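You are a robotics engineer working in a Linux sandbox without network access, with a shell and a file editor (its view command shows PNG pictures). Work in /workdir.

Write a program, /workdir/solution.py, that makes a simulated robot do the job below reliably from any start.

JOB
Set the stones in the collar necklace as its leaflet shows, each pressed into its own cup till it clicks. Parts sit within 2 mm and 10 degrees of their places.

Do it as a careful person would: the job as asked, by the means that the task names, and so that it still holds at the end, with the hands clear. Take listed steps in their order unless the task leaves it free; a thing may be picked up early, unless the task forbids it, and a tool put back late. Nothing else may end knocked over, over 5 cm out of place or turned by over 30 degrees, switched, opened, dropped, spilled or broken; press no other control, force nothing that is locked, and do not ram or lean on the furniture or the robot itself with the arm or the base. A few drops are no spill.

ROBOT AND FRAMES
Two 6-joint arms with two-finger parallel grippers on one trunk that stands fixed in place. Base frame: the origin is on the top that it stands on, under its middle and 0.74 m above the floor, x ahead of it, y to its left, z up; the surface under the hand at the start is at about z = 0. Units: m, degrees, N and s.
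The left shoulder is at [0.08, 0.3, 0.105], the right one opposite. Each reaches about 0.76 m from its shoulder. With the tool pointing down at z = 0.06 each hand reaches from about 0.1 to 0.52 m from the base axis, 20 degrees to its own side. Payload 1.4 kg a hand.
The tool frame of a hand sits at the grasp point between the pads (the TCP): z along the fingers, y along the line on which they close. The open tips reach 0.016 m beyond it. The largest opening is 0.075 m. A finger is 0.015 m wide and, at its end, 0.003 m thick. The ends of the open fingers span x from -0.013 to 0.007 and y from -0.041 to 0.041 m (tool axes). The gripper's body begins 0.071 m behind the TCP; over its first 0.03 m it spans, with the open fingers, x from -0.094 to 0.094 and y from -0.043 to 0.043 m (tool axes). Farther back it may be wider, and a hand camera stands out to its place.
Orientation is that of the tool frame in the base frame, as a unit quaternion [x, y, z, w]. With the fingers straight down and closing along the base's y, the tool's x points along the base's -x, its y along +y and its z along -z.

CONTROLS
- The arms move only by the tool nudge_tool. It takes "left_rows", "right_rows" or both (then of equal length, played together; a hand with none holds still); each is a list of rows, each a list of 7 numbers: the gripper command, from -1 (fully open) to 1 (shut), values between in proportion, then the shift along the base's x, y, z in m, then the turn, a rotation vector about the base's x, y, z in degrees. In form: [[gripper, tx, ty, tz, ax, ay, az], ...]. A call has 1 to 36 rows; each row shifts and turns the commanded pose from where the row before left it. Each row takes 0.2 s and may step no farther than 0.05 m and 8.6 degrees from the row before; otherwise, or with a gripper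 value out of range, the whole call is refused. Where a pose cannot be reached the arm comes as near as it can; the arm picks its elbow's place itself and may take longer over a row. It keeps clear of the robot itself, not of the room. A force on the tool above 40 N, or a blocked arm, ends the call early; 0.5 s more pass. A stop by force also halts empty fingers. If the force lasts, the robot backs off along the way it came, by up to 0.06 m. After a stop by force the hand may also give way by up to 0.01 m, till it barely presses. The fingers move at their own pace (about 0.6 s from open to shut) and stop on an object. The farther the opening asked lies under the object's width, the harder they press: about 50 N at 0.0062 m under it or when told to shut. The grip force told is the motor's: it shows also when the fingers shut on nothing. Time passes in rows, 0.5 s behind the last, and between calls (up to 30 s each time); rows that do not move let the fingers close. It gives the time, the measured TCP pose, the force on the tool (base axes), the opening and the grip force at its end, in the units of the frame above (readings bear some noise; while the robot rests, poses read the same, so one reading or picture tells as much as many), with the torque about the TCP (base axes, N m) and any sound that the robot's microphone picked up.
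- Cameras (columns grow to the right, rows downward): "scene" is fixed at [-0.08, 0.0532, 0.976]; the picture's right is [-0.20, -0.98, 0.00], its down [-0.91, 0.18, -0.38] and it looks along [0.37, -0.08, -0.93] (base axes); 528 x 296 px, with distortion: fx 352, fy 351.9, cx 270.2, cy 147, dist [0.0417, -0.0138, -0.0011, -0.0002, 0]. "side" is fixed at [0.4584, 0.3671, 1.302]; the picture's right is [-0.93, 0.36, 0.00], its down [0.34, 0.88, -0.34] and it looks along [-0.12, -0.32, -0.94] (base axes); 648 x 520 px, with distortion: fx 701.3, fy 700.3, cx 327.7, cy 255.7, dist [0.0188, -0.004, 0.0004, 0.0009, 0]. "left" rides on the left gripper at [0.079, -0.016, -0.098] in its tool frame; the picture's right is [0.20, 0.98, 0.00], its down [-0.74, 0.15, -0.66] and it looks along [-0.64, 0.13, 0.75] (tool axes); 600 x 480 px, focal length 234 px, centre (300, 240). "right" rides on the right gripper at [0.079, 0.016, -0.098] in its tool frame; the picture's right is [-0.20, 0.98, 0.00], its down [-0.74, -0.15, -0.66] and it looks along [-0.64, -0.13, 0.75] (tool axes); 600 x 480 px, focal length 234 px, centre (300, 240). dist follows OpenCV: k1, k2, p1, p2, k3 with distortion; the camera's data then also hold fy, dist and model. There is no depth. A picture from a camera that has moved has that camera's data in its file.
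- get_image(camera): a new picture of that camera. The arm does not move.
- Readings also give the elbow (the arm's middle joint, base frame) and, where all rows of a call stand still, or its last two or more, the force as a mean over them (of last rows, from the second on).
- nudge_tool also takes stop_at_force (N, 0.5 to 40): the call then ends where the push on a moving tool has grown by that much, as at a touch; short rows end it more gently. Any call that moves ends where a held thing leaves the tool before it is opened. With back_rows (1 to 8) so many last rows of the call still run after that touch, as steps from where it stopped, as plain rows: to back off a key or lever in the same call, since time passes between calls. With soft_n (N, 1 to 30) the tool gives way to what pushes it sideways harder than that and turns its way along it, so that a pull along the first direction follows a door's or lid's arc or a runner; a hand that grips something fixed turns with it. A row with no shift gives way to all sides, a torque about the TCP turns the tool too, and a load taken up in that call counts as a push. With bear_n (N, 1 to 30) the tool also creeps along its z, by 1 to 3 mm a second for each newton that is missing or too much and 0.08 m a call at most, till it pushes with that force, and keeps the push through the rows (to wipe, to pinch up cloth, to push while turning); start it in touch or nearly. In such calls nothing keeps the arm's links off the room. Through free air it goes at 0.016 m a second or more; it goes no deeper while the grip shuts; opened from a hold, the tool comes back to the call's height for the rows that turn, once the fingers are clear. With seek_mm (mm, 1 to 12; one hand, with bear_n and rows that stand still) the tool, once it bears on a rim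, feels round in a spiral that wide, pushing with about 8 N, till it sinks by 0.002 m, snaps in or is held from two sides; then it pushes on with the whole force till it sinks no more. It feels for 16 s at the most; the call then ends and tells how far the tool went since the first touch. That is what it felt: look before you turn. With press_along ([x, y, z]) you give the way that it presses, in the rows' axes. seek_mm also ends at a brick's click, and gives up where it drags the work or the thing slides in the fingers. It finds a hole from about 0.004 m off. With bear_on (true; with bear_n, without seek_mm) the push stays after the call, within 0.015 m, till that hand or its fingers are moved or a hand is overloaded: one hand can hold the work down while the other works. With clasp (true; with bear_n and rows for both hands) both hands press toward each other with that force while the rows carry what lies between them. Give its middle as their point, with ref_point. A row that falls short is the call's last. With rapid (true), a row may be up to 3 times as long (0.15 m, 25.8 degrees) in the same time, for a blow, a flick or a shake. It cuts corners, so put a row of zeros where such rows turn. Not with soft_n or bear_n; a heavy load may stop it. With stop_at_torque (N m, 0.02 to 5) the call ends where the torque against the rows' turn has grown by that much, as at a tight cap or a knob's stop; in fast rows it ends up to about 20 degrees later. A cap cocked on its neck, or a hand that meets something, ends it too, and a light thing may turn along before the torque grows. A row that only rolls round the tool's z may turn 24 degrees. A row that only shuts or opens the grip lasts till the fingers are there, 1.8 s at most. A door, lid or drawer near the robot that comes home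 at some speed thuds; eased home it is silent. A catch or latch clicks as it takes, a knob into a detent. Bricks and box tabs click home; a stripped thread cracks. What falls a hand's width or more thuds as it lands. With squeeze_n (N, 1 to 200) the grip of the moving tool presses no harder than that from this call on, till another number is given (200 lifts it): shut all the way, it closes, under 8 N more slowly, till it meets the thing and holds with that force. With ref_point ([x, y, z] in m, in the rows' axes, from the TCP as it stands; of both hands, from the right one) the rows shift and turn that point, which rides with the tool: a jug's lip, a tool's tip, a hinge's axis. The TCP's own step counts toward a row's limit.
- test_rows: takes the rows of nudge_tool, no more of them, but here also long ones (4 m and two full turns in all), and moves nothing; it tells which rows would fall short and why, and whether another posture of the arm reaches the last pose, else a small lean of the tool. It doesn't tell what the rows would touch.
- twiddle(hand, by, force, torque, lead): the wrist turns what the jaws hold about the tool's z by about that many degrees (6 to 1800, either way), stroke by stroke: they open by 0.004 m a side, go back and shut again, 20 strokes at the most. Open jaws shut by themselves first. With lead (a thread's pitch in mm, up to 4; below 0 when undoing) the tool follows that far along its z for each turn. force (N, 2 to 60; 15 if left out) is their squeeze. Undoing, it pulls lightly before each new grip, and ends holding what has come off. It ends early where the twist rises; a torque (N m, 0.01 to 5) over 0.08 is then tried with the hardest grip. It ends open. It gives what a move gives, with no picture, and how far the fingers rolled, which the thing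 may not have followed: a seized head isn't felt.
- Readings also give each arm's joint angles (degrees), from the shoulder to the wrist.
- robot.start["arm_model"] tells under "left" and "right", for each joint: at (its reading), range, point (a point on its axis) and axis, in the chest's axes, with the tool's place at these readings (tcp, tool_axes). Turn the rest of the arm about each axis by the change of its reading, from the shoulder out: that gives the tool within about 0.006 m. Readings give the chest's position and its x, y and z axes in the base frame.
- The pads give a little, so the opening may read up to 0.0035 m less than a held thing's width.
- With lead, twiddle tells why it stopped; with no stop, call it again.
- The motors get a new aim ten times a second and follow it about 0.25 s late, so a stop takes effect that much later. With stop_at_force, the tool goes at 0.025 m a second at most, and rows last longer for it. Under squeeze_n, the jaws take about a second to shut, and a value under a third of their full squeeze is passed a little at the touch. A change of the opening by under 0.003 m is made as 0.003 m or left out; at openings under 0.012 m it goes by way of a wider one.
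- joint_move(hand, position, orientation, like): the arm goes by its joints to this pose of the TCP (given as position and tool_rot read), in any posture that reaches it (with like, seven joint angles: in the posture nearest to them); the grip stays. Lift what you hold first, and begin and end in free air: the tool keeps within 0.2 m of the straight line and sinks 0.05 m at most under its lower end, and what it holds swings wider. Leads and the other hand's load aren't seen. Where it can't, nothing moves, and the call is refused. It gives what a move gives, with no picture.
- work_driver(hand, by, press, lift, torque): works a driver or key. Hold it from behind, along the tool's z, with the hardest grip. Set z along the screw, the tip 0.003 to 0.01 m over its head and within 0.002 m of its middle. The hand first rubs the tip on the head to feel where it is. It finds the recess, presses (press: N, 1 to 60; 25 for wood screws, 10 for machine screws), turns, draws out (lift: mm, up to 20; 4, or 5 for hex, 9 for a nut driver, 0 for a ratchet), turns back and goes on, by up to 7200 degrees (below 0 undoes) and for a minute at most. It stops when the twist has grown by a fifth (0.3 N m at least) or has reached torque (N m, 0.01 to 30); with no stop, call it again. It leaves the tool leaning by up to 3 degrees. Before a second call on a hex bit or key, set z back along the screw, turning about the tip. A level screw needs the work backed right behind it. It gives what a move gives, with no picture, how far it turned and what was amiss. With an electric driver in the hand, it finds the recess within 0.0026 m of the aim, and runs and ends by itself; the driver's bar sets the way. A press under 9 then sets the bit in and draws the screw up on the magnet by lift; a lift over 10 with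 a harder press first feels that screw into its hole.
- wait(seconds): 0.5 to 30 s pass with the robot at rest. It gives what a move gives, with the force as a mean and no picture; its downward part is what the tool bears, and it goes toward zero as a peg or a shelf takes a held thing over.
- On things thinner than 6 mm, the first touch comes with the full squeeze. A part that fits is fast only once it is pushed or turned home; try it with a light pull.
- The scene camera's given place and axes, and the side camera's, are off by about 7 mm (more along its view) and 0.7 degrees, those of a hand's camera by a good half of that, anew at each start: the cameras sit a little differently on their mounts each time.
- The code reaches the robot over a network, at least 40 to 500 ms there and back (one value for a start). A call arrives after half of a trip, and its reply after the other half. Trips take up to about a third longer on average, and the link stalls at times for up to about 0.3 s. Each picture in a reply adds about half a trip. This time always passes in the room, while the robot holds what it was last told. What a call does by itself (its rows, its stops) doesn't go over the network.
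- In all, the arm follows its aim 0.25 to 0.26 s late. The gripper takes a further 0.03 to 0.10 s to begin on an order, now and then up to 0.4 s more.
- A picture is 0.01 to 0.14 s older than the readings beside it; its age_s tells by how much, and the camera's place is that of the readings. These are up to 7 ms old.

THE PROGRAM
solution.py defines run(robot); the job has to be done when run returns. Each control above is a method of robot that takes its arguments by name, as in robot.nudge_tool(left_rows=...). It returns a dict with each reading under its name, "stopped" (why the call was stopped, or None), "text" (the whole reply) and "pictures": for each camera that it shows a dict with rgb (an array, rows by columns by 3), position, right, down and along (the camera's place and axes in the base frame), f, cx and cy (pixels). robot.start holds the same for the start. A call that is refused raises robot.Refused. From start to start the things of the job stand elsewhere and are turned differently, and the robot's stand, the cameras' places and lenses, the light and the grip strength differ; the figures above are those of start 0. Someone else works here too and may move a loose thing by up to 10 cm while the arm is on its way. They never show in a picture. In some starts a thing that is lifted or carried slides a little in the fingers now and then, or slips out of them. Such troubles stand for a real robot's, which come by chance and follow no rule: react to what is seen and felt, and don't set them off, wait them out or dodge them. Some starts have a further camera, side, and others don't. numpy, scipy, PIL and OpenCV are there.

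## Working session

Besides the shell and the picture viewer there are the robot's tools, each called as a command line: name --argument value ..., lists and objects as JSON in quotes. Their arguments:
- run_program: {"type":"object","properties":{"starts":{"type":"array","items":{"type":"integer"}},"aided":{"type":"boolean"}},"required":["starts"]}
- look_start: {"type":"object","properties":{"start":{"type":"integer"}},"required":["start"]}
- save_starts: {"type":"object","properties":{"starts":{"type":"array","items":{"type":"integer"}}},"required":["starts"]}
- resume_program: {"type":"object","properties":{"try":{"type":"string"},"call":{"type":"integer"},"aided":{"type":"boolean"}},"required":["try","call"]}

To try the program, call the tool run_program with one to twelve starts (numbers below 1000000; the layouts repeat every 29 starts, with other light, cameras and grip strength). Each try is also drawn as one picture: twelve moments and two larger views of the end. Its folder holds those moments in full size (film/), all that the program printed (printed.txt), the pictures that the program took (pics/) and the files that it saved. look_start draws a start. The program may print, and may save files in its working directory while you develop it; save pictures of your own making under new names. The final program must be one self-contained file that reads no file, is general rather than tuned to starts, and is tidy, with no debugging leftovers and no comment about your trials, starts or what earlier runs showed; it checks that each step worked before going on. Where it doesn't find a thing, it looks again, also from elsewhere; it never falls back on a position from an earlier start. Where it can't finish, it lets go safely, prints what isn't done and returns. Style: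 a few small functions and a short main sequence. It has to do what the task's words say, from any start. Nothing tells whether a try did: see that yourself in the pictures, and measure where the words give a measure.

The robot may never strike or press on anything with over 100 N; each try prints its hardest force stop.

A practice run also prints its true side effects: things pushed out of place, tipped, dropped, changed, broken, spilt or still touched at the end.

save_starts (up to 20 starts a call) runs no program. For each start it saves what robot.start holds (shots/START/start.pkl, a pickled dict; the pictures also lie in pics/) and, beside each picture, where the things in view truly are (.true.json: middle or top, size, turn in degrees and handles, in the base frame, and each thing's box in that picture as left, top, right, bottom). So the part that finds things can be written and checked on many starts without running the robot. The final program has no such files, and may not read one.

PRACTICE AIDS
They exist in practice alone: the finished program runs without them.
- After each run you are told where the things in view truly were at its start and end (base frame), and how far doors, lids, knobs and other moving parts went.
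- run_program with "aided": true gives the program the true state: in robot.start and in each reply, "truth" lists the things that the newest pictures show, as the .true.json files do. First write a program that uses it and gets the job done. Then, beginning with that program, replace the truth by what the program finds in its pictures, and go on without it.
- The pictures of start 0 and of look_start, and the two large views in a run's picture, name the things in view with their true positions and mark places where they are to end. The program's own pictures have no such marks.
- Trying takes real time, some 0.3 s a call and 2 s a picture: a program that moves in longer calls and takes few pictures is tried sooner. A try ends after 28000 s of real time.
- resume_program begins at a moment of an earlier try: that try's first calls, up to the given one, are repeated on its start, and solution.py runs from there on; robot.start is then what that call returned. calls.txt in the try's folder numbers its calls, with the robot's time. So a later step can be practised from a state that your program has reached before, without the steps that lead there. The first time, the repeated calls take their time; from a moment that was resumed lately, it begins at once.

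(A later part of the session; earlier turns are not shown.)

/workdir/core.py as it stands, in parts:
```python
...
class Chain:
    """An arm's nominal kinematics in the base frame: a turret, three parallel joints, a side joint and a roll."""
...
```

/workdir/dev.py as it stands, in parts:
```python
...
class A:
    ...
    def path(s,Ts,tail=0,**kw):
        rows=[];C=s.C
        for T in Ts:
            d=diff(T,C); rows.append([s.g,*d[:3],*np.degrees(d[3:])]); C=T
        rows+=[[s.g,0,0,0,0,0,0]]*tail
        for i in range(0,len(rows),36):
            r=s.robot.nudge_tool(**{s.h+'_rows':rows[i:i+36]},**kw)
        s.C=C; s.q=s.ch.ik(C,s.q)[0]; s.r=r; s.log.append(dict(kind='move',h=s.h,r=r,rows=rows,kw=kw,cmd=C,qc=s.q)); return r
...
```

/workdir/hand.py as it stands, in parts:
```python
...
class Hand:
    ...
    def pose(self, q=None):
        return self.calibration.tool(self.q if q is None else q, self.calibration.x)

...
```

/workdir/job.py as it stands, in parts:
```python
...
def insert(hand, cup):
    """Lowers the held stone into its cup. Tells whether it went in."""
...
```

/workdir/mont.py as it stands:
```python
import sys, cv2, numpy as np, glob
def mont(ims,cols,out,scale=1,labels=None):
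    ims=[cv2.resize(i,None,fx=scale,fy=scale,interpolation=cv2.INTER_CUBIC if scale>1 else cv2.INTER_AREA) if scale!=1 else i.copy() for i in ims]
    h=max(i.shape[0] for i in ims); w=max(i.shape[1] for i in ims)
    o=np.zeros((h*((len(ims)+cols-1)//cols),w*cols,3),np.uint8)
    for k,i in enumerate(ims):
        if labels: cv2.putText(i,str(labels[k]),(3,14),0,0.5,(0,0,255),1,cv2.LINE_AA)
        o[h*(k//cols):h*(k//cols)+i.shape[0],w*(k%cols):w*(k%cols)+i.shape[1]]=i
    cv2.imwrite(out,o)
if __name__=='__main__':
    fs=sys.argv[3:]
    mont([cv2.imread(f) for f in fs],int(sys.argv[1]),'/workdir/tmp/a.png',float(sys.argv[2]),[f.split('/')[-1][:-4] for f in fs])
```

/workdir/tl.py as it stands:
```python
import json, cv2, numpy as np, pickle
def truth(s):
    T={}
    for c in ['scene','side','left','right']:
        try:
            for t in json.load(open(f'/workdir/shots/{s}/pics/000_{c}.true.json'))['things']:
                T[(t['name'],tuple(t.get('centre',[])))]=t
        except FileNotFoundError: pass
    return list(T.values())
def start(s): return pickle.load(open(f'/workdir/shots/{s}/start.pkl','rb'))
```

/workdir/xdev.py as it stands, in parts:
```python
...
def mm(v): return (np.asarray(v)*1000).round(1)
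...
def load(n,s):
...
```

```bash
cd /workdir; head -120 runs/016_start2/log.txt | cut -c1-215
```

```text
     9 #6    survey 
   121 #77   survey: 
            teal [101.3 177.9  18.1] tilt 1 yaw 0 | true[-0.  0. -0.] tilt 0 yaw -158
            teal [108.2 118.9  18.1] tilt 1 yaw 162 | true[-0.  0. -0.] tilt 0 yaw 94
            teal [ 148.9 -107.9    8. ] tilt 6 yaw -0 | true[ 0. -0.  0.] tilt 0 yaw -19
            red [ 113.5 -119.4   18.2] tilt 3 yaw -174 | true[-0. -1. -0.] tilt 0 yaw -38
            red [-48.  304.7   7.5] tilt 92 yaw 15 | true[0. 0. 0.] tilt 90 yaw 3
            green [ 57.2 194.9  18.1] tilt 2 yaw 66 | true[-0.  0. -1.] tilt 0 yaw 155
            green [-178.1  -92.8    9.6] tilt 15 yaw -140 | true[ 0. -1. -3.] tilt 0 yaw 37
            purple [ 21.2 143.   18.1] tilt 0 yaw 153 | true[-0.  0. -1.] tilt 0 yaw -26
            purple [-134.7  204.    18.2] tilt 4 yaw 29 | true[-0. -0. -1.] tilt 0 yaw -153
            blue [-185.5  194.1    7.4] tilt 2 yaw 156 | true[ 0. -0.  1.] tilt 0 yaw 66
            pink [-165.3  -43.7    7.2] tilt 91 yaw 128 | true[ 0. -0. -0.] tilt 90 yaw 126
            white [  28.8 -134.7   18.3] tilt 1 yaw 130 | true[ 0. -0. -0.] tilt 0 yaw 49
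            white [ -61.7 -241.1   18.3] tilt 4 yaw -168 | true[ 1.  0. -0.] tilt 0 yaw 123
   121 #77   advance ======== teal [-16.   0.]
   156 #86       fit_stone: [(29, 186), (30, 43), (31, 174)] score 0.58 lead 0.20 match 0.97 teal [107.9 118.7  18.1] tilt 0 yaw -7 | true[ 0.  0. -0.] tilt 0 yaw 94
   156 #86     inspect: left True
   156 #86     plan_grasp: reach 0.46 slant 0 lean -0 w 15.9 tip [0.  0.  5.4] q [  30.   43.   67.   72.   87. -103.]
   165 #88       still_there: True 32 133 teal [107.8 118.4  18.1] tilt 0 yaw -7 | true[ 0.  1. -0.] tilt 0 yaw 94
   170 #90         look 33 57 err [0.  0.2 0.4] [ 0.2 -0.1 -0.2] lag [ 0.1 -0.1  0.2  0.2  0.1 -0.1]
   174 #92     pick: True width 0.0143 held [ 0.2  0.  13.4]
   174 #92     insert cup [-16.    0.   14.3] collar [-0. -0.]
   177 #94       check_hold: True 34 329 held [ 0.3 -0.  13.7] axis [0.01, -0.0, -1.0] F [4.1, -4.7, 0.8] base [-14.2   2.9  34.1] teal [-14.    2.8  41.4] tilt 1 yaw -29 | true[ 0.  0. -0.] tilt 1 yaw 71
   182 #96         look 35 358 err [ 0.1 -0.6  1.8] [-0.3 -0.3  0.1] lag [ 0.1 -0.3  0.3 -0.1  0.2  0.1]
   186 #98         look 36 352 err [-0.1 -0.   0.7] [-0.3 -0.1 -0.2] lag [ 0.  -0.5  0.5 -0.1  0.1 -0.2]
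   191 #100      check_hold: True 37 326 held [ 0.3 -0.  14. ] axis [0.03, -0.0, -1.0] F [-0.5, 0.1, 2.2] base [-15.9  -0.3  14.2] teal [-15.8  -0.3  21.6] tilt 1 yaw -30 | true[ 1. -1.  0.] tilt 1 yaw 71
   192 #101    insert: True
   196 #103    let_go: teal [-15.8  -0.9  21.8] tilt 1 slant 1
   196 #103  advance ======== teal [-16.   0.]
   220 #112      fit_stone: [(38, 322), (39, 344), (40, 333)] score 0.49 lead 0.01 match 0.59 teal [-15.1  -0.1  22.8] tilt 4 yaw 149 | true[ 0. -1. -1.] tilt 0 yaw 71
   228 #116      fit_stone: [(38, 322), (39, 344), (40, 333), (41, 329), (42, 376)] score 0.49 lead 0.04 match 0.65 teal [-14.9  -0.3  22.8] tilt 4 yaw -54 | true[-0. -1. -1.] tilt 0 yaw 71
   228 #116    inspect: right True
   236 #119        look 43 386 err [ 1.1  0.2 -0.3] [-0.  -0.2 -0.1] lag [ 0.   0.1 -0.1  0.1  0.2  0.1]
   239 #120      bear 8 [4.14, 3.59, 7.3] [0.3432, -0.0155, 0.0463]
   242 #121      HEARD snap
   242 #121      bear 17 [3.14, 1.76, 14.73] [0.3421, -0.015, 0.0439]
   245 #123    press: True
   245 #123  advance ======== red [-9.8 30.5]
   257 #129      fit_stone: [(44, 45), (45, 155), (46, 38)] score 0.49 lead 0.14 match 0.84 red [ 113.2 -119.9   18.3] tilt 1 yaw -145 | true[-0. -0. -0.] tilt 0 yaw -38
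   257 #129    inspect: right True
   257 #129    plan_grasp: reach 0.44 slant 1 lean 1 w 16.0 tip [0.  0.  5.4] q [17. 38. 75. 65. 91. 85.]
   264 #131      still_there: True 47 164 red [ 113.  -120.3   18.4] tilt 1 yaw -145 | true[-0.  0. -0.] tilt 0 yaw -38
   269 #133        look 48 125 err [ 1.7  0.9 -0.5] [-0.  -0.1 -0.2] lag [ 0.1  0.3 -0.4  0.2 -0.1  0.3]
   273 #135        look 49 123 err [0.2 0.8 1.3] [ 0.1 -0.2 -0.1] lag [ 0.2  0.1 -0.4  0.1 -0.1  0.3]
   277 #137        look 50 125 err [-0.2  0.8  1.3] [ 0.1 -0.2  0. ] lag [ 0.2 -0.  -0.4  0.2 -0.1  0.2]
   281 #139        look 51 122 err [-0.4  0.8  0.6] [ 0.1 -0.1  0.2] lag [ 0.2  0.  -0.4  0.2 -0.1  0.2]
   286 #141    pick: True width 0.0143 held [ 0.9  0.  13.1]
   286 #141    insert cup [-9.8 30.5 14.3] collar [ 0.8 -0.4]
   288 #142      STOPPED stopped in row 7 (right hand): the held thing left the tool; the commanded pose is now the measured one
   289 #143    insert: False
   289 #143  advance ======== red [-9.8 30.5]
   307 #153      fit_stone: [(52, 23), (53, 37), (54, 61)] score 0.49 lead 0.04 match 0.70 red [-47.  303.9   7.7] tilt 92 yaw 166 | true[-1.  1.  0.] tilt 90 yaw 3
   307 #153    inspect: left True
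   307 #154    plan_grasp: reach 0.26 slant 32 lean -0 w 15.9 tip [1.7 0.2 4.4] q [ 27.  23. 115.  62. 114. -54.]
   312 #156      still_there: True 55 37 red [-47.7 304.6   7.7] tilt 92 yaw 167 | true[-0.  0.  0.] tilt 90 yaw 3
   317 #158        look 56 33 err [-0.2  1.9  0.9] [ 0.2 -0.3  0.8] lag [-0.2  0.  -0.2  0.3 -0.   0.6]
   321 #160        look 57 31 err [-0.6  0.   0. ] [0.1 0.1 0.5] lag [-0.2  0.1 -0.3  0.5 -0.1  0.6]
   326 #162    pick: True width 0.0143 held [-1.3 -0.  12.6]
   326 #162    put_down 
   335 #166        look 58 0 err [0.3 0.1 1.1] [-0.5 -0.4  0.2] lag [-0.1 -0.5  0.3 -0.3 -0.2  0.1]
   340 #168      let_go: red [-20.4 219.9  18.6] tilt 20 slant 39
   340 #168  advance ======== red [-9.8 30.5]
   350 #174      fit_stone: [(59, 48), (60, 57), (61, 54)] score 0.57 lead 0.13 match 0.87 red [-22.9 221.8  18.2] tilt 1 yaw -8 | true[-0.  0. -0.] tilt 0 yaw -156
   350 #174    inspect: left True
   350 #174    plan_grasp: reach 0.30 slant 1 lean 0 w 15.9 tip [0.  0.  5.4] q [ 10.  11. 115.  57.  88.  86.]
   359 #176      still_there: True 62 59 red [-23.  222.4  18.3] tilt 1 yaw -8 | true[-0. -0. -0.] tilt 0 yaw -156
   364 #178        look 63 56 err [ 0.2 -0.4  0.2] [-0.2 -0.5  0.5] lag [-0.  -0.5  0.5 -0.5 -0.1  0.4]
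   368 #180    pick: True width 0.0143 held [ 0.4  0.  13.6]
   368 #180    insert cup [-9.8 30.5 14.3] collar [-0.  -0.1]
   371 #182      check_hold: True 64 270 held [ 0.6  0.  13.9] axis [0.02, 0.0, -1.0] F [-5.2, 4.1, -1.7] base [-6.9 35.5 40.6] red [-7.1 35.3 48. ] tilt 2 yaw -31 | true[ 0. -0. -0.] tilt 1 yaw -178
   376 #184        look 65 317 err [ 0.  -1.   0.6] [-0.5 -0.2  0.6] lag [-0.  -0.5  0.7 -0.7 -0.   0.6]
   380 #186        look 66 318 err [ 0.3 -0.9  1.1] [-0.4 -0.2  0.4] lag [-0.  -0.4  0.4 -0.6 -0.1  0.7]
   384 #188        look 67 308 err [-0.1 -0.2  0.3] [-0.1 -0.1 -0.1] lag [-0.  -0.3  0.2 -0.3 -0.   0.4]
   389 #190      check_hold: True 68 312 held [ 0.4  0.3 13.9] axis [0.04, -0.0, -1.0] F [1.2, -0.6, 2.6] base [-9.2 30.1 14.9] red [-9.3 30.  22.3] tilt 1 yaw -30 | true[ 0.  0. -0.] tilt 2 yaw -176
   390 #191    insert: True
   394 #193    let_go: red [-9.3 30.2 22.1] tilt 0 slant 2
   394 #193  advance ======== red [-9.8 30.5]
   406 #199      fit_stone: [(69, 192), (70, 396), (71, 403)] score 0.45 lead 0.02 match 0.49 red [-8.7 31.4 20.7] tilt 80 yaw 45 | true[-0. -1.  1.] tilt 0 yaw -175
   416 #203      fit_stone: [(69, 192), (70, 396), (71, 403), (72, 270), (73, 346)] score 0.46 lead 0.03 match 0.52 red [-9.7 29.7 22. ] tilt 14 yaw 180 | true[1. 0. 0.] tilt 0 yaw -175
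   416 #203    inspect: left True
   416 #203    plan_grasp: reach 0.41 slant 14 lean 3 w 16.0 tip [-2.9  0.7  5.4] q [44. 33. 81. 58. 97. 30.]
   420 #205      still_there: True 74 398 red [-10.2  30.2  22. ] tilt 14 yaw 180 | true[ 1. -0.  0.] tilt 0 yaw -175
   425 #207        look 75 372 err [ 0.7  0.4 -1.1] [-0.3  0.2  0.5] lag [-0.2  0.   0.1 -0.2 -0.2  0.3]
   429 #209        look 76 372 err [0.7 0.2 1.7] [-0.2  0.   0.4] lag [-0.2 -0.  -0.1  0.1 -0.2  0.4]
   433 #211        look 77 366 err [ 1.5 -1.6  1.3] [-0.4 -0.2  0.3] lag [-0.2  0.1 -0.4 -0.1 -0.2  0.5]
   438 #213        look 78 365 err [-0.2 -0.2  0.6] [-0.2  0.   0.1] lag [-0.2  0.  -0.3  0.  -0.3  0.4]
   442 #215    pick: True width 0.0143 held [ 3.   0.  13.2]
   442 #215    put_down 
   450 #218        look 79 195 err [ 1.1 -0.1 -2.2] [0.3 0.1 0.7] lag [ 0.1  0.6 -0.2  0.   0.1  0.7]
   455 #220        look 80 197 err [ 0.9 -0.1 -2.2] [0.3 0.  0.3] lag [ 0.   0.9 -0.2 -0.3  0.1  0.6]
   459 #222        look 81 193 err [ 0.7 -0.2 -2.2] [ 0.2 -0.1  0.1] lag [ 0.   1.1  0.  -0.7  0.2  0.4]
   463 #224        look 82 192 err [ 0.5 -0.2 -2.2] [0.1 0.  0.1] lag [-0.   1.2  0.1 -0.8  0.2  0.4]
   468 #226        look 83 194 err [ 0.3 -0.2 -2.2] [-0.   0.1  0. ] lag [-0.1  1.2  0.1 -1.   0.   0.3]
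   472 #228      let_go: red [-59.4 140.3  18.8] tilt 0 slant 1
   472 #228  advance ======== red [-9.8 30.5]
   484 #234      fit_stone: [(84, 229), (85, 205), (86, 48)] score 0.58 lead 0.20 match 0.88 red [-60.2 141.5  18.2] tilt 0 yaw 50 | true[ 0.  0. -0.] tilt 0 yaw 79
   484 #234    inspect: left True
   484 #234    plan_grasp: reach 0.30 slant 0 lean -0 w 16.0 tip [0.  0.  5.4] q [ 26.  12. 114.  57.  87.  80.]
   489 #236      still_there: True 87 211 red [-60.  141.7  18.3] tilt 0 yaw 50 | true[ 0.  0. -0.] tilt 0 yaw 79
   494 #238        look 88 210 err [ 1.1 -0.5  0.7] [-0.2 -0.4  0.7] lag [-0.1 -0.4  0.2 -0.4 -0.   0.6]
   498 #240        look 89 213 err [-0.3 -0.   0.6] [-0.1 -0.2  0.4] lag [-0.1 -0.5  0.3 -0.3 -0.1  0.6]
   502 #242    pick: True width 0.0143 held [ 0.2  0.  13.2]
   502 #242    insert cup [-9.8 30.5 14.3] collar [ 0.7 -0.6]
   505 #244      check_hold: True 90 276 held [ 0.6 -0.1 13.5] axis [0.01, 0.0, -1.0] F [-3.9, 3.6, -1.2] base [-6.6 33.5 40.8] red [-6.7 33.4 48.2] tilt 1 yaw 60 | true[-0.  1. -0.] tilt 0 yaw 89
   510 #246        look 91 283 err [-1.3 -2.2  1.8] [-0.6 -0.5  0.3] lag [ 0.1 -0.7  0.8 -0.8 -0.1  0.6]
   514 #248        look 92 285 err [-0.4 -0.9  0.4] [-0.3 -0.2  0.1] lag [ 0.2 -0.6  0.5 -0.6 -0.   0.6]
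   518 #250        look 93 281 err [ 0.3 -0.7  0.8] [-0.3 -0.2  0.1] lag [ 0.2 -0.6  0.4 -0.5 -0.   0.7]
   522 #252        look 94 287 err [ 1.  -0.4  0.2] [-0.1 -0.2  0.3] lag [ 0.2 -0.4  0.2 -0.5  0.   0.8]
   527 #254        look 95 284 err [-0.2  0.4 -0.1] [-0.   0.   0.1] lag [ 0.2 -0.5  0.3 -0.4  0.   0.7]
   532 #256      check_hold: True 96 267 held [-0.4 -0.1 13.5] axis [-0.36, 0.0, -0.93] F [1.6, 0.4, 3.0] base [-9.5 27.8 15.4] red [-8.3 30.3 22.3] tilt 22 yaw 60 | true[ 0. -1. -0.] tilt 1 yaw 89
   533 #257    insert: True
   537 #259    let_go: red [-8.4 29.8 21.9] tilt 22 slant 1
   537 #259  advance ======== red [-9.8 30.5]
   548 #265      fit_stone: [(97, 182), (98, 391), (99, 402)] score 0.41 lead 0.00 match 0.51 red [-8.4 29.8 22.6] tilt 16 yaw -6 | true[ 0. -1. -1.] tilt 0 yaw 89
   558 #269      fit_stone: [(97, 182), (98, 391), (99, 402), (100, 266), (101, 345)] score 0.44 lead 0.03 match 0.54 red [-8.9 29.4 22.1] tilt 15 yaw 179 | true[ 1. -0. -0.] tilt 0 yaw 89
   558 #269    inspect: left True
   558 #269    plan_grasp: reach 0.42 slant 5 lean 0 w 15.9 tip [-0.   0.   5.4] q [39. 37. 76. 67. 91. 60.]
   563 #271      still_there: True 102 344 red [-8.8 29.  22. ] tilt 15 yaw 179 | true[ 1. -0. -0.] tilt 0 yaw 89
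   568 #273        look 103 328 err [-1.1 -0.8 -0.1] [-0.4  0.1  0.6] lag [ 0.  -0.3  0.5 -0.4 -0.3  0.6]
```

```bash
cd /workdir && tail -n +121 runs/016_start2/log.txt | grep -v ' look ' | cut -c1-200
```

```text
   581 #279    pick: True width 0.0143 held [ 1.1  0.  13.1]
   581 #279    put_down 
   609 #292      let_go: red [-79.  138.5  18.6] tilt 1 slant 10
   609 #292  advance ======== purple [-47.7  37.8]
   621 #298      fit_stone: [(111, 58), (112, 194), (113, 286)] score 0.57 lead 0.23 match 0.98 purple [ 20.8 142.8  18.1] tilt 0 yaw 64 | true[ 0.  0. -1.] tilt 0 yaw -26
   621 #298    inspect: left True
   621 #298    plan_grasp: reach 0.37 slant 5 lean -0 w 17.0 tip [-2.1 -2.1  5.7] q [ 30.  29.  89.  60.  84. -41.]
   626 #300      still_there: True 114 377 purple [ 21.3 142.8  18.1] tilt 0 yaw 64 | true[-0.  0. -1.] tilt 0 yaw -26
   644 #308    pick: True width 0.0159 held [ 2.6  0.  12.9]
   644 #308    insert cup [-47.7  37.8  14.3] collar [ 1.4 -0.7]
   644 #308    insert: False
   644 #308    put_down 
   654 #313      let_go: purple [-17.9 219.5  17.7] tilt 0 slant 4
   654 #313  advance ======== purple [-47.7  37.8]
   665 #319      fit_stone: [(119, 48), (120, 42), (121, 50)] score 0.58 lead 0.24 match 0.97 purple [-19.2 218.5  18.2] tilt 1 yaw 4 | true[ 0.  0. -1.] tilt 0 yaw 4
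   665 #319    inspect: left True
   665 #319    plan_grasp: reach 0.31 slant 1 lean -0 w 17.0 tip [-0.   0.   5.4] q [ 11.  15. 110.  57.  88.  61.]
   669 #321      still_there: True 122 59 purple [-19.2 219.1  18.2] tilt 1 yaw 4 | true[ 0. -0. -1.] tilt 0 yaw 4
   687 #329    pick: True width 0.0159 held [ 0.6 -0.  13.2]
   687 #329    insert cup [-47.7  37.8  14.3] collar [ 1.5 -0.7]
   693 #331      check_hold: True 126 310 held [ 0.7 -0.  13.4] axis [-0.01, 0.0, -1.0] F [-2.6, 3.7, -1.3] base [-42.6  41.1  38.4] purple [-42.7  41.1  45.8] tilt 1 yaw -179 | true[-0. -0. -1.] tilt
   712 #339      check_hold: True 130 331 held [ 1.5 -0.1 13.1] axis [-0.0, 0.01, -1.0] F [1.3, -2.4, 3.3] base [-45.6  37.5  15.2] purple [-45.5  37.6  22.6] tilt 1 yaw -180 | true[-0. -1. -1.] tilt 
   713 #340    insert: True
   717 #342    let_go: purple [-45.2  37.8  22.7] tilt 1 slant 1
   717 #342  advance ======== purple [-47.7  37.8]
   728 #348      fit_stone: [(131, 378), (132, 393), (133, 339)] score 0.53 lead 0.01 match 0.58 purple [-45.8  36.8  22.4] tilt 2 yaw -90 | true[-0. -1. -0.] tilt 0 yaw 180
   736 #352      fit_stone: [(131, 378), (132, 393), (133, 339), (134, 211), (135, 348)] score 0.55 lead 0.01 match 0.58 purple [-45.8  36.8  22.5] tilt 1 yaw 179 | true[-0. -1. -0.] tilt 0 yaw 180
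   736 #352    inspect: left True
   756 #360      bear 8 [3.71, -4.02, 7.2] [0.3137, 0.0233, 0.0456]
   759 #361      HEARD snap
   759 #361      bear 17 [3.25, -4.32, 15.43] [0.3138, 0.0231, 0.0436]
   761 #363    press: True
   761 #363  advance ======== pink [-99.   0.]
   780 #373      fit_stone: [(139, 217), (140, 138), (141, 67)] score 0.38 lead 0.08 match 0.91 pink [-165.2  -43.7    7.2] tilt 88 yaw 126 | true[ 0. -0. -0.] tilt 90 yaw 126
   790 #379      fit_stone: [(139, 217), (140, 138), (141, 67), (142, 97), (143, 64)] score 0.38 lead 0.05 match 0.87 pink [-165.3  -43.6    7.3] tilt 91 yaw 125 | true[ 0. -0. -0.] tilt 90 yaw 126
   790 #379    inspect: right True
   790 #380    plan_grasp: reach 0.27 slant 31 lean -1 w 25.6 tip [ 3.9 -0.2  4.4] q [ 69. -12. 141.  22. 108.  23.]
   797 #382      still_there: True 144 25 pink [-164.5  -42.8    7.3] tilt 91 yaw 125 | true[-0. -1. -0.] tilt 90 yaw 126
   808 #387    pick: False width 0.0332 
   808 #387  advance ======== pink [-99.   0.]
   824 #395      fit_stone: [(146, 76), (147, 90), (148, 242)] score 0.36 lead 0.06 match 0.87 pink [-165.   -35.8    7.4] tilt 90 yaw 130 | true[ 0. -0. -0.] tilt 90 yaw 130
   832 #400      fit_stone: [(146, 76), (147, 90), (148, 242), (149, 111), (150, 154)] score 0.39 lead 0.05 match 0.88 pink [-164.9  -35.9    7.5] tilt 90 yaw 130 | true[-0. -0. -0.] tilt 90 yaw 130
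   832 #400    inspect: right True
   832 #401    plan_grasp: reach 0.28 slant 40 lean -1 w 25.6 tip [ 3.  -1.7  5.4] q [ 72. -17. 148.  12. 111.  20.]
   836 #403      still_there: True 151 0 pink [-165.6  -36.1    7.4] tilt 90 yaw 130 | true[ 1.  0. -0.] tilt 90 yaw 130
   847 #408    pick: False width 0.034 
   847 #408  advance ======== pink [-99.   0.]
   859 #416      fit_stone: [(153, 94), (154, 92), (155, 158)] score 0.35 lead 0.03 match 0.81 pink [-162.7  -28.4    7.2] tilt 92 yaw 123 | true[ 1.  0. -0.] tilt 90 yaw 122
   867 #420      fit_stone: [(153, 94), (154, 92), (155, 158), (156, 200), (157, 93)] score 0.37 lead 0.05 match 0.89 pink [-162.6  -28.4    7.3] tilt 91 yaw 124 | true[ 1.  0. -0.] tilt 90 yaw 122
   867 #420    inspect: right True
   867 #420    plan_grasp: reach 0.29 slant 26 lean 14 w 22.6 tip [ 1.4 -1.4  5.4] q [ 56.  -7. 136.  24.  85.  20.]
   873 #422      still_there: True 158 93 pink [-161.6  -28.3    7.4] tilt 91 yaw 124 | true[-0.  0. -0.] tilt 90 yaw 122
   883 #427    pick: False width 0.0311 
   883 #427  advance ======== pink [-99.   0.]
   897 #435      fit_stone: [(160, 98), (161, 86), (162, 174)] score 0.34 lead 0.06 match 0.88 pink [-162.8  -27.5    7.4] tilt 90 yaw 127 | true[-0. -0. -0.] tilt 90 yaw 124
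   908 #439      fit_stone: [(160, 98), (161, 86), (162, 174), (163, 271), (164, 194)] score 0.38 lead 0.05 match 0.77 pink [-163.1  -27.5    7.4] tilt 90 yaw 125 | true[ 0. -0. -0.] tilt 90 yaw 124
   908 #439    inspect: right True
   908 #440    plan_grasp: reach 0.29 slant 40 lean -2 w 25.6 tip [ 3.  -1.7  5.4] q [ 74. -13. 145.  13. 116.  26.]
   912 #442      still_there: True 165 0 pink [-163.3  -27.1    7.4] tilt 90 yaw 125 | true[ 0. -1. -0.] tilt 90 yaw 124
   922 #447    pick: False width 0.034 
   922 #447  advance ======== pink [-99.   0.]
   938 #456      fit_stone: [(167, 96), (168, 95), (169, 242)] score 0.36 lead 0.08 match 0.91 pink [-160.5  -18.7    7.2] tilt 91 yaw 119 | true[ 0. -0. -0.] tilt 90 yaw 118
   947 #460      fit_stone: [(167, 96), (168, 95), (169, 242), (170, 109), (171, 193)] score 0.38 lead 0.06 match 0.91 pink [-160.4  -18.7    7.3] tilt 91 yaw 119 | true[ 0. -0. -0.] tilt 90 yaw 118
   947 #460    inspect: right True
   947 #461    plan_grasp: reach 0.30 slant 36 lean -1 w 25.6 tip [ 3.8 -0.3  4.3] q [ 73.  -7. 138.  19. 115.  32.]
   951 #463      still_there: True 172 0 pink [-160.8  -17.8    7.3] tilt 91 yaw 119 | true[ 1. -1. -0.] tilt 90 yaw 118
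   962 #468    pick: False width 0.034 
   962 #468  advance ======== pink [-99.   0.]
   977 #476      fit_stone: [(174, 107), (175, 79), (176, 238)] score 0.37 lead 0.09 match 0.90 pink [-160.2  -12.7    7.2] tilt 91 yaw 120 | true[ 0. -0. -0.] tilt 90 yaw 118
   986 #480      fit_stone: [(174, 107), (175, 79), (176, 238), (177, 100), (178, 227)] score 0.37 lead 0.07 match 0.90 pink [-160.2  -12.7    7.3] tilt 90 yaw 120 | true[ 0. -0. -0.] tilt 90 yaw 118
   986 #480    inspect: right True
   986 #481    plan_grasp: reach 0.30 slant 40 lean 0 w 25.6 tip [ 3.  -1.7  5.4] q [ 75.  -9. 142.  14. 118.  32.]
   990 #483      still_there: True 179 0 pink [-159.8  -12.2    7.5] tilt 90 yaw 120 | true[-0. -1. -0.] tilt 90 yaw 118
  1005 #490    pick: False width 0.034 
```

```bash
cd /workdir && sed -n '/pink \[-99/,$p' runs/016_start2/log.txt | grep ' look ' | head -5; cat > tmp/vv.py <<'E'
import sys; sys.path.insert(0,'/workdir')
from xdev import *
from mont import mont
V,E=load(int(sys.argv[1]),int(sys.argv[2])); ids=[int(a) for a in sys.argv[3].split(',')]
crop=len(sys.argv)>4
ims=[cv2.imread(V[i]['path']) for i in ids]
if crop: ims=[cv2.resize(i[130:330,200:420],None,fx=2,fy=2,interpolation=cv2.INTER_CUBIC) for i in ims]
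mont(ims,3 if not crop else 4,'tmp/a.png',1 if crop else 0.8,ids)
E
python3 tmp/vv.py 16 2 144,145,151,152,158,159,165,166 c
```

```text
   802 #384        look 145 0 err [ 0.9 -0.6  0.4] [ 0.1 -0.1 -0.2] lag [-0.2 -0.1  0.   0.  -0.  -0.1]
   841 #405        look 152 0 err [ 0.3 -0.8  0.2] [ 0.1 -0.  -0. ] lag [-0.1 -0.3  0.2 -0.1 -0.  -0.1]
   878 #424        look 159 37 err [-0.7 -0.1  0.8] [0.2 0.1 0.1] lag [-0.2 -0.3  0.1  0.1 -0.1 -0.1]
   917 #444        look 166 0 err [ 0.5 -0.3  0.3] [ 0.  -0.2 -0.1] lag [-0.  -0.1  0.1 -0.   0.2 -0. ]
   956 #465        look 173 0 err [0.6 0.3 0.6] [ 0.1 -0.2 -0.2] lag [ 0.  -0.  -0.1  0.1  0.2  0.1]
```

View /workdir/tmp/a.png

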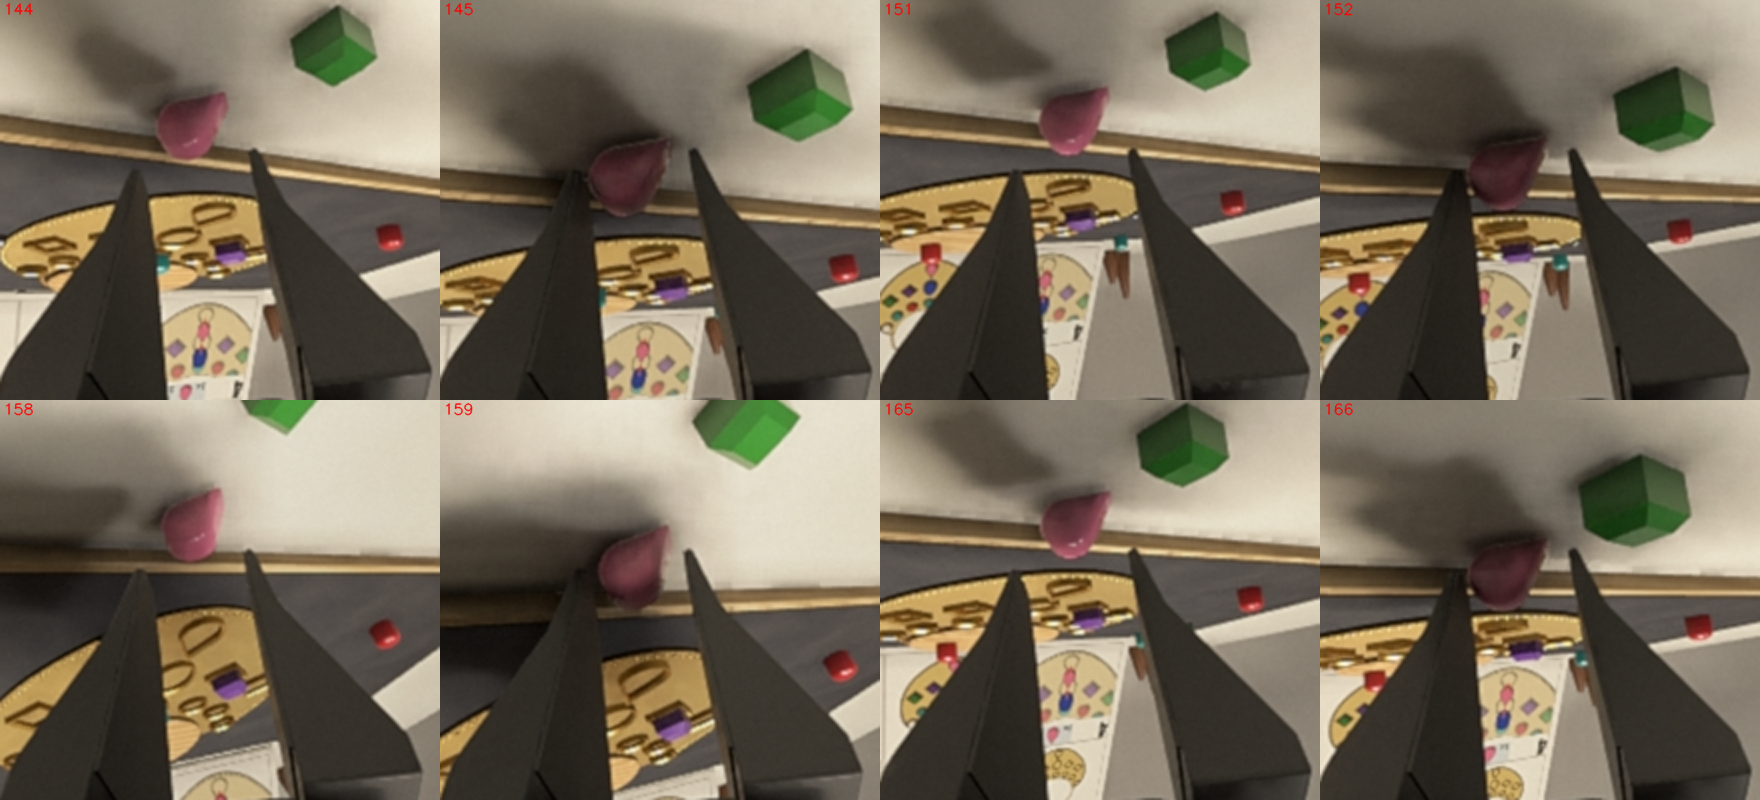

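```bash
cd /workdir && cat > tmp/lag.py <<'E'
import sys; sys.path.insert(0,'/workdir')
from xdev import *
from tl import start
V,E=load(int(sys.argv[1]),int(sys.argv[2])); st=start(int(sys.argv[2]))
for side in('left','right'):
    ch=Chain(st,side)
    for i,e in V.items():
        if e['side']==side and 'settle' in e['stack'] and 'put_down' not in e['stack']:
            g=gap(ch.pose(e['aim']),ch.pose(e['q'])); print(side[0],i,e['stack'][1][:3],mm(g[:3]),np.degrees(g[3:]).round(1),end=' | ')
    print()
E
python3 tmp/lag.py 16 2; tail -5 runs/016_start2/calls.txt
```

```text
l 33 pic [-1.2  0.5  0.3] [ 0.2  0.1 -0.2] | l 35 ins [-0.7  0.5  0.7] [ 0.1 -0.2  0. ] | l 36 ins [-0.5  1.   1.4] [-0.1 -0.2 -0.2] | l 56 pic [-0.4  0.6  0.7] [ 0.1 -0.2  0.7] | l 57 pic [-0.9  0.8  0.7] [0.2 0.1 0.8] | l 63 pic [ 0.  -0.3  0.3] [-0.2 -0.4  0.5] | l 65 ins [ 0.4 -0.4  0.4] [-0.3 -0.4  0.6] | l 66 ins [ 1.2 -0.9  1.3] [-0.4 -0.4  0.7] | l 67 ins [ 0.9 -0.4  1.3] [-0.2 -0.3  0.4] | l 75 pic [ 0.5  0.2 -0.9] [-0.2  0.1  0.5] | l 76 pic [0.8 0.  0.9] [-0.3  0.   0.6] | l 77 pic [ 2.3 -1.5  1.2] [-0.5 -0.2  0.7] | l 78 pic [ 1.3 -0.8  1.2] [-0.5  0.   0.5] | l 88 pic [ 1.3 -0.3  0.6] [-0.2 -0.5  0.7] | l 89 pic [ 0.7 -0.3  1.3] [-0.2 -0.4  0.6] | l 91 ins [-0.1 -0.8  1.3] [-0.4 -0.5  0.5] | l 92 ins [-0.2 -1.4  1.5] [-0.3 -0.5  0.4] | l 93 ins [-0.1 -1.9  2.2] [-0.4 -0.5  0.4] | l 94 ins [ 0.8 -2.   2. ] [-0.3 -0.6  0.6] | l 95 ins [ 0.1 -1.5  1.8] [-0.3 -0.4  0.5] | l 103 pic [-0.7 -0.7 -0.1] [-0.3  0.   0.6] | l 104 pic [-0.3 -1.3  1.2] [-0.5 -0.3  0.6] | l 105 pic [-1.4 -0.9  1.3] [-0.3 -0.1  0.5] | l 115 pic [-1.9 -1.7  0.7] [-0.1  0.5  0.6] | l 116 pic [-1.6 -1.6  2.1] [-0.1  0.3  0.4] | l 117 pic [-1.4 -1.6  2.5] [-0.   0.2  0.4] | l 123 pic [-1.1 -1.5  1.5] [-0.2 -0.4  0.4]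 | l 124 pic [-1.3 -1.6  2.3] [-0.3 -0.3  0.5] | l 125 pic [-2.  -1.4  2.4] [-0.3 -0.4  0.5] | l 127 ins [-2.  -0.1  2.5] [0.4 0.2 0.6] | l 128 ins [-1.6 -1.1  3.2] [0.1 0.1 0.4] | l 129 ins [-2.1 -1.   3. ] [0.1 0.1 0.4] | l 136 pre [-2.9 -1.1  0.7] [0.  0.4 0.4] | l 137 pre [-1.8 -1.6  3.2] [-0.2  0.1  0.4] | l 138 pre [-1.8 -1.8  3. ] [-0.2  0.2  0.4] | 
r 43 pre [ 0.2 -0.3 -0.5] [-0.2 -0.  -0.1] | r 48 pic [ 0.6  1.5 -0.2] [ 0.1  0.1 -0.1] | r 49 pic [0.7 1.9 1.1] [ 0.2 -0.1 -0.1] | r 50 pic [0.5 2.  1.9] [ 0.2 -0.2 -0. ] | r 51 pic [0.5 2.  1.6] [ 0.2 -0.1  0. ] | r 145 pic [ 0.9 -0.6  0.4] [ 0.1 -0.1 -0.2] | r 152 pic [ 0.4 -0.8  0.2] [ 0.1 -0.  -0. ] | r 159 pic [ 0.5 -0.7  0.9] [ 0.1 -0.  -0.1] | r 166 pic [ 0.5 -0.3  0.4] [ 0.  -0.2 -0.1] | r 173 pic [0.5 0.2 0.6] [ 0.1 -0.2 -0.2] | r 180 pic [ 0.1 -1.   0.8] [-0.  -0.2 -0.2] | r 181 pic [-0.1 -1.   1.2] [-0.1  0.1 -0. ] | 
488 1001.5 s nudge_tool
489 1003.2 s nudge_tool
490 1004.9 s nudge_tool
491 1005.1 s test_rows
492 1009.6 s nudge_tool
```

```bash
cd /workdir && wc -l core.py stones.py survey.py hand.py job.py xdev.py solution.py
```

```text
  553 core.py
  226 stones.py
   53 survey.py
  242 hand.py
  330 job.py
  110 xdev.py
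   14 solution.py
 1528 total
```

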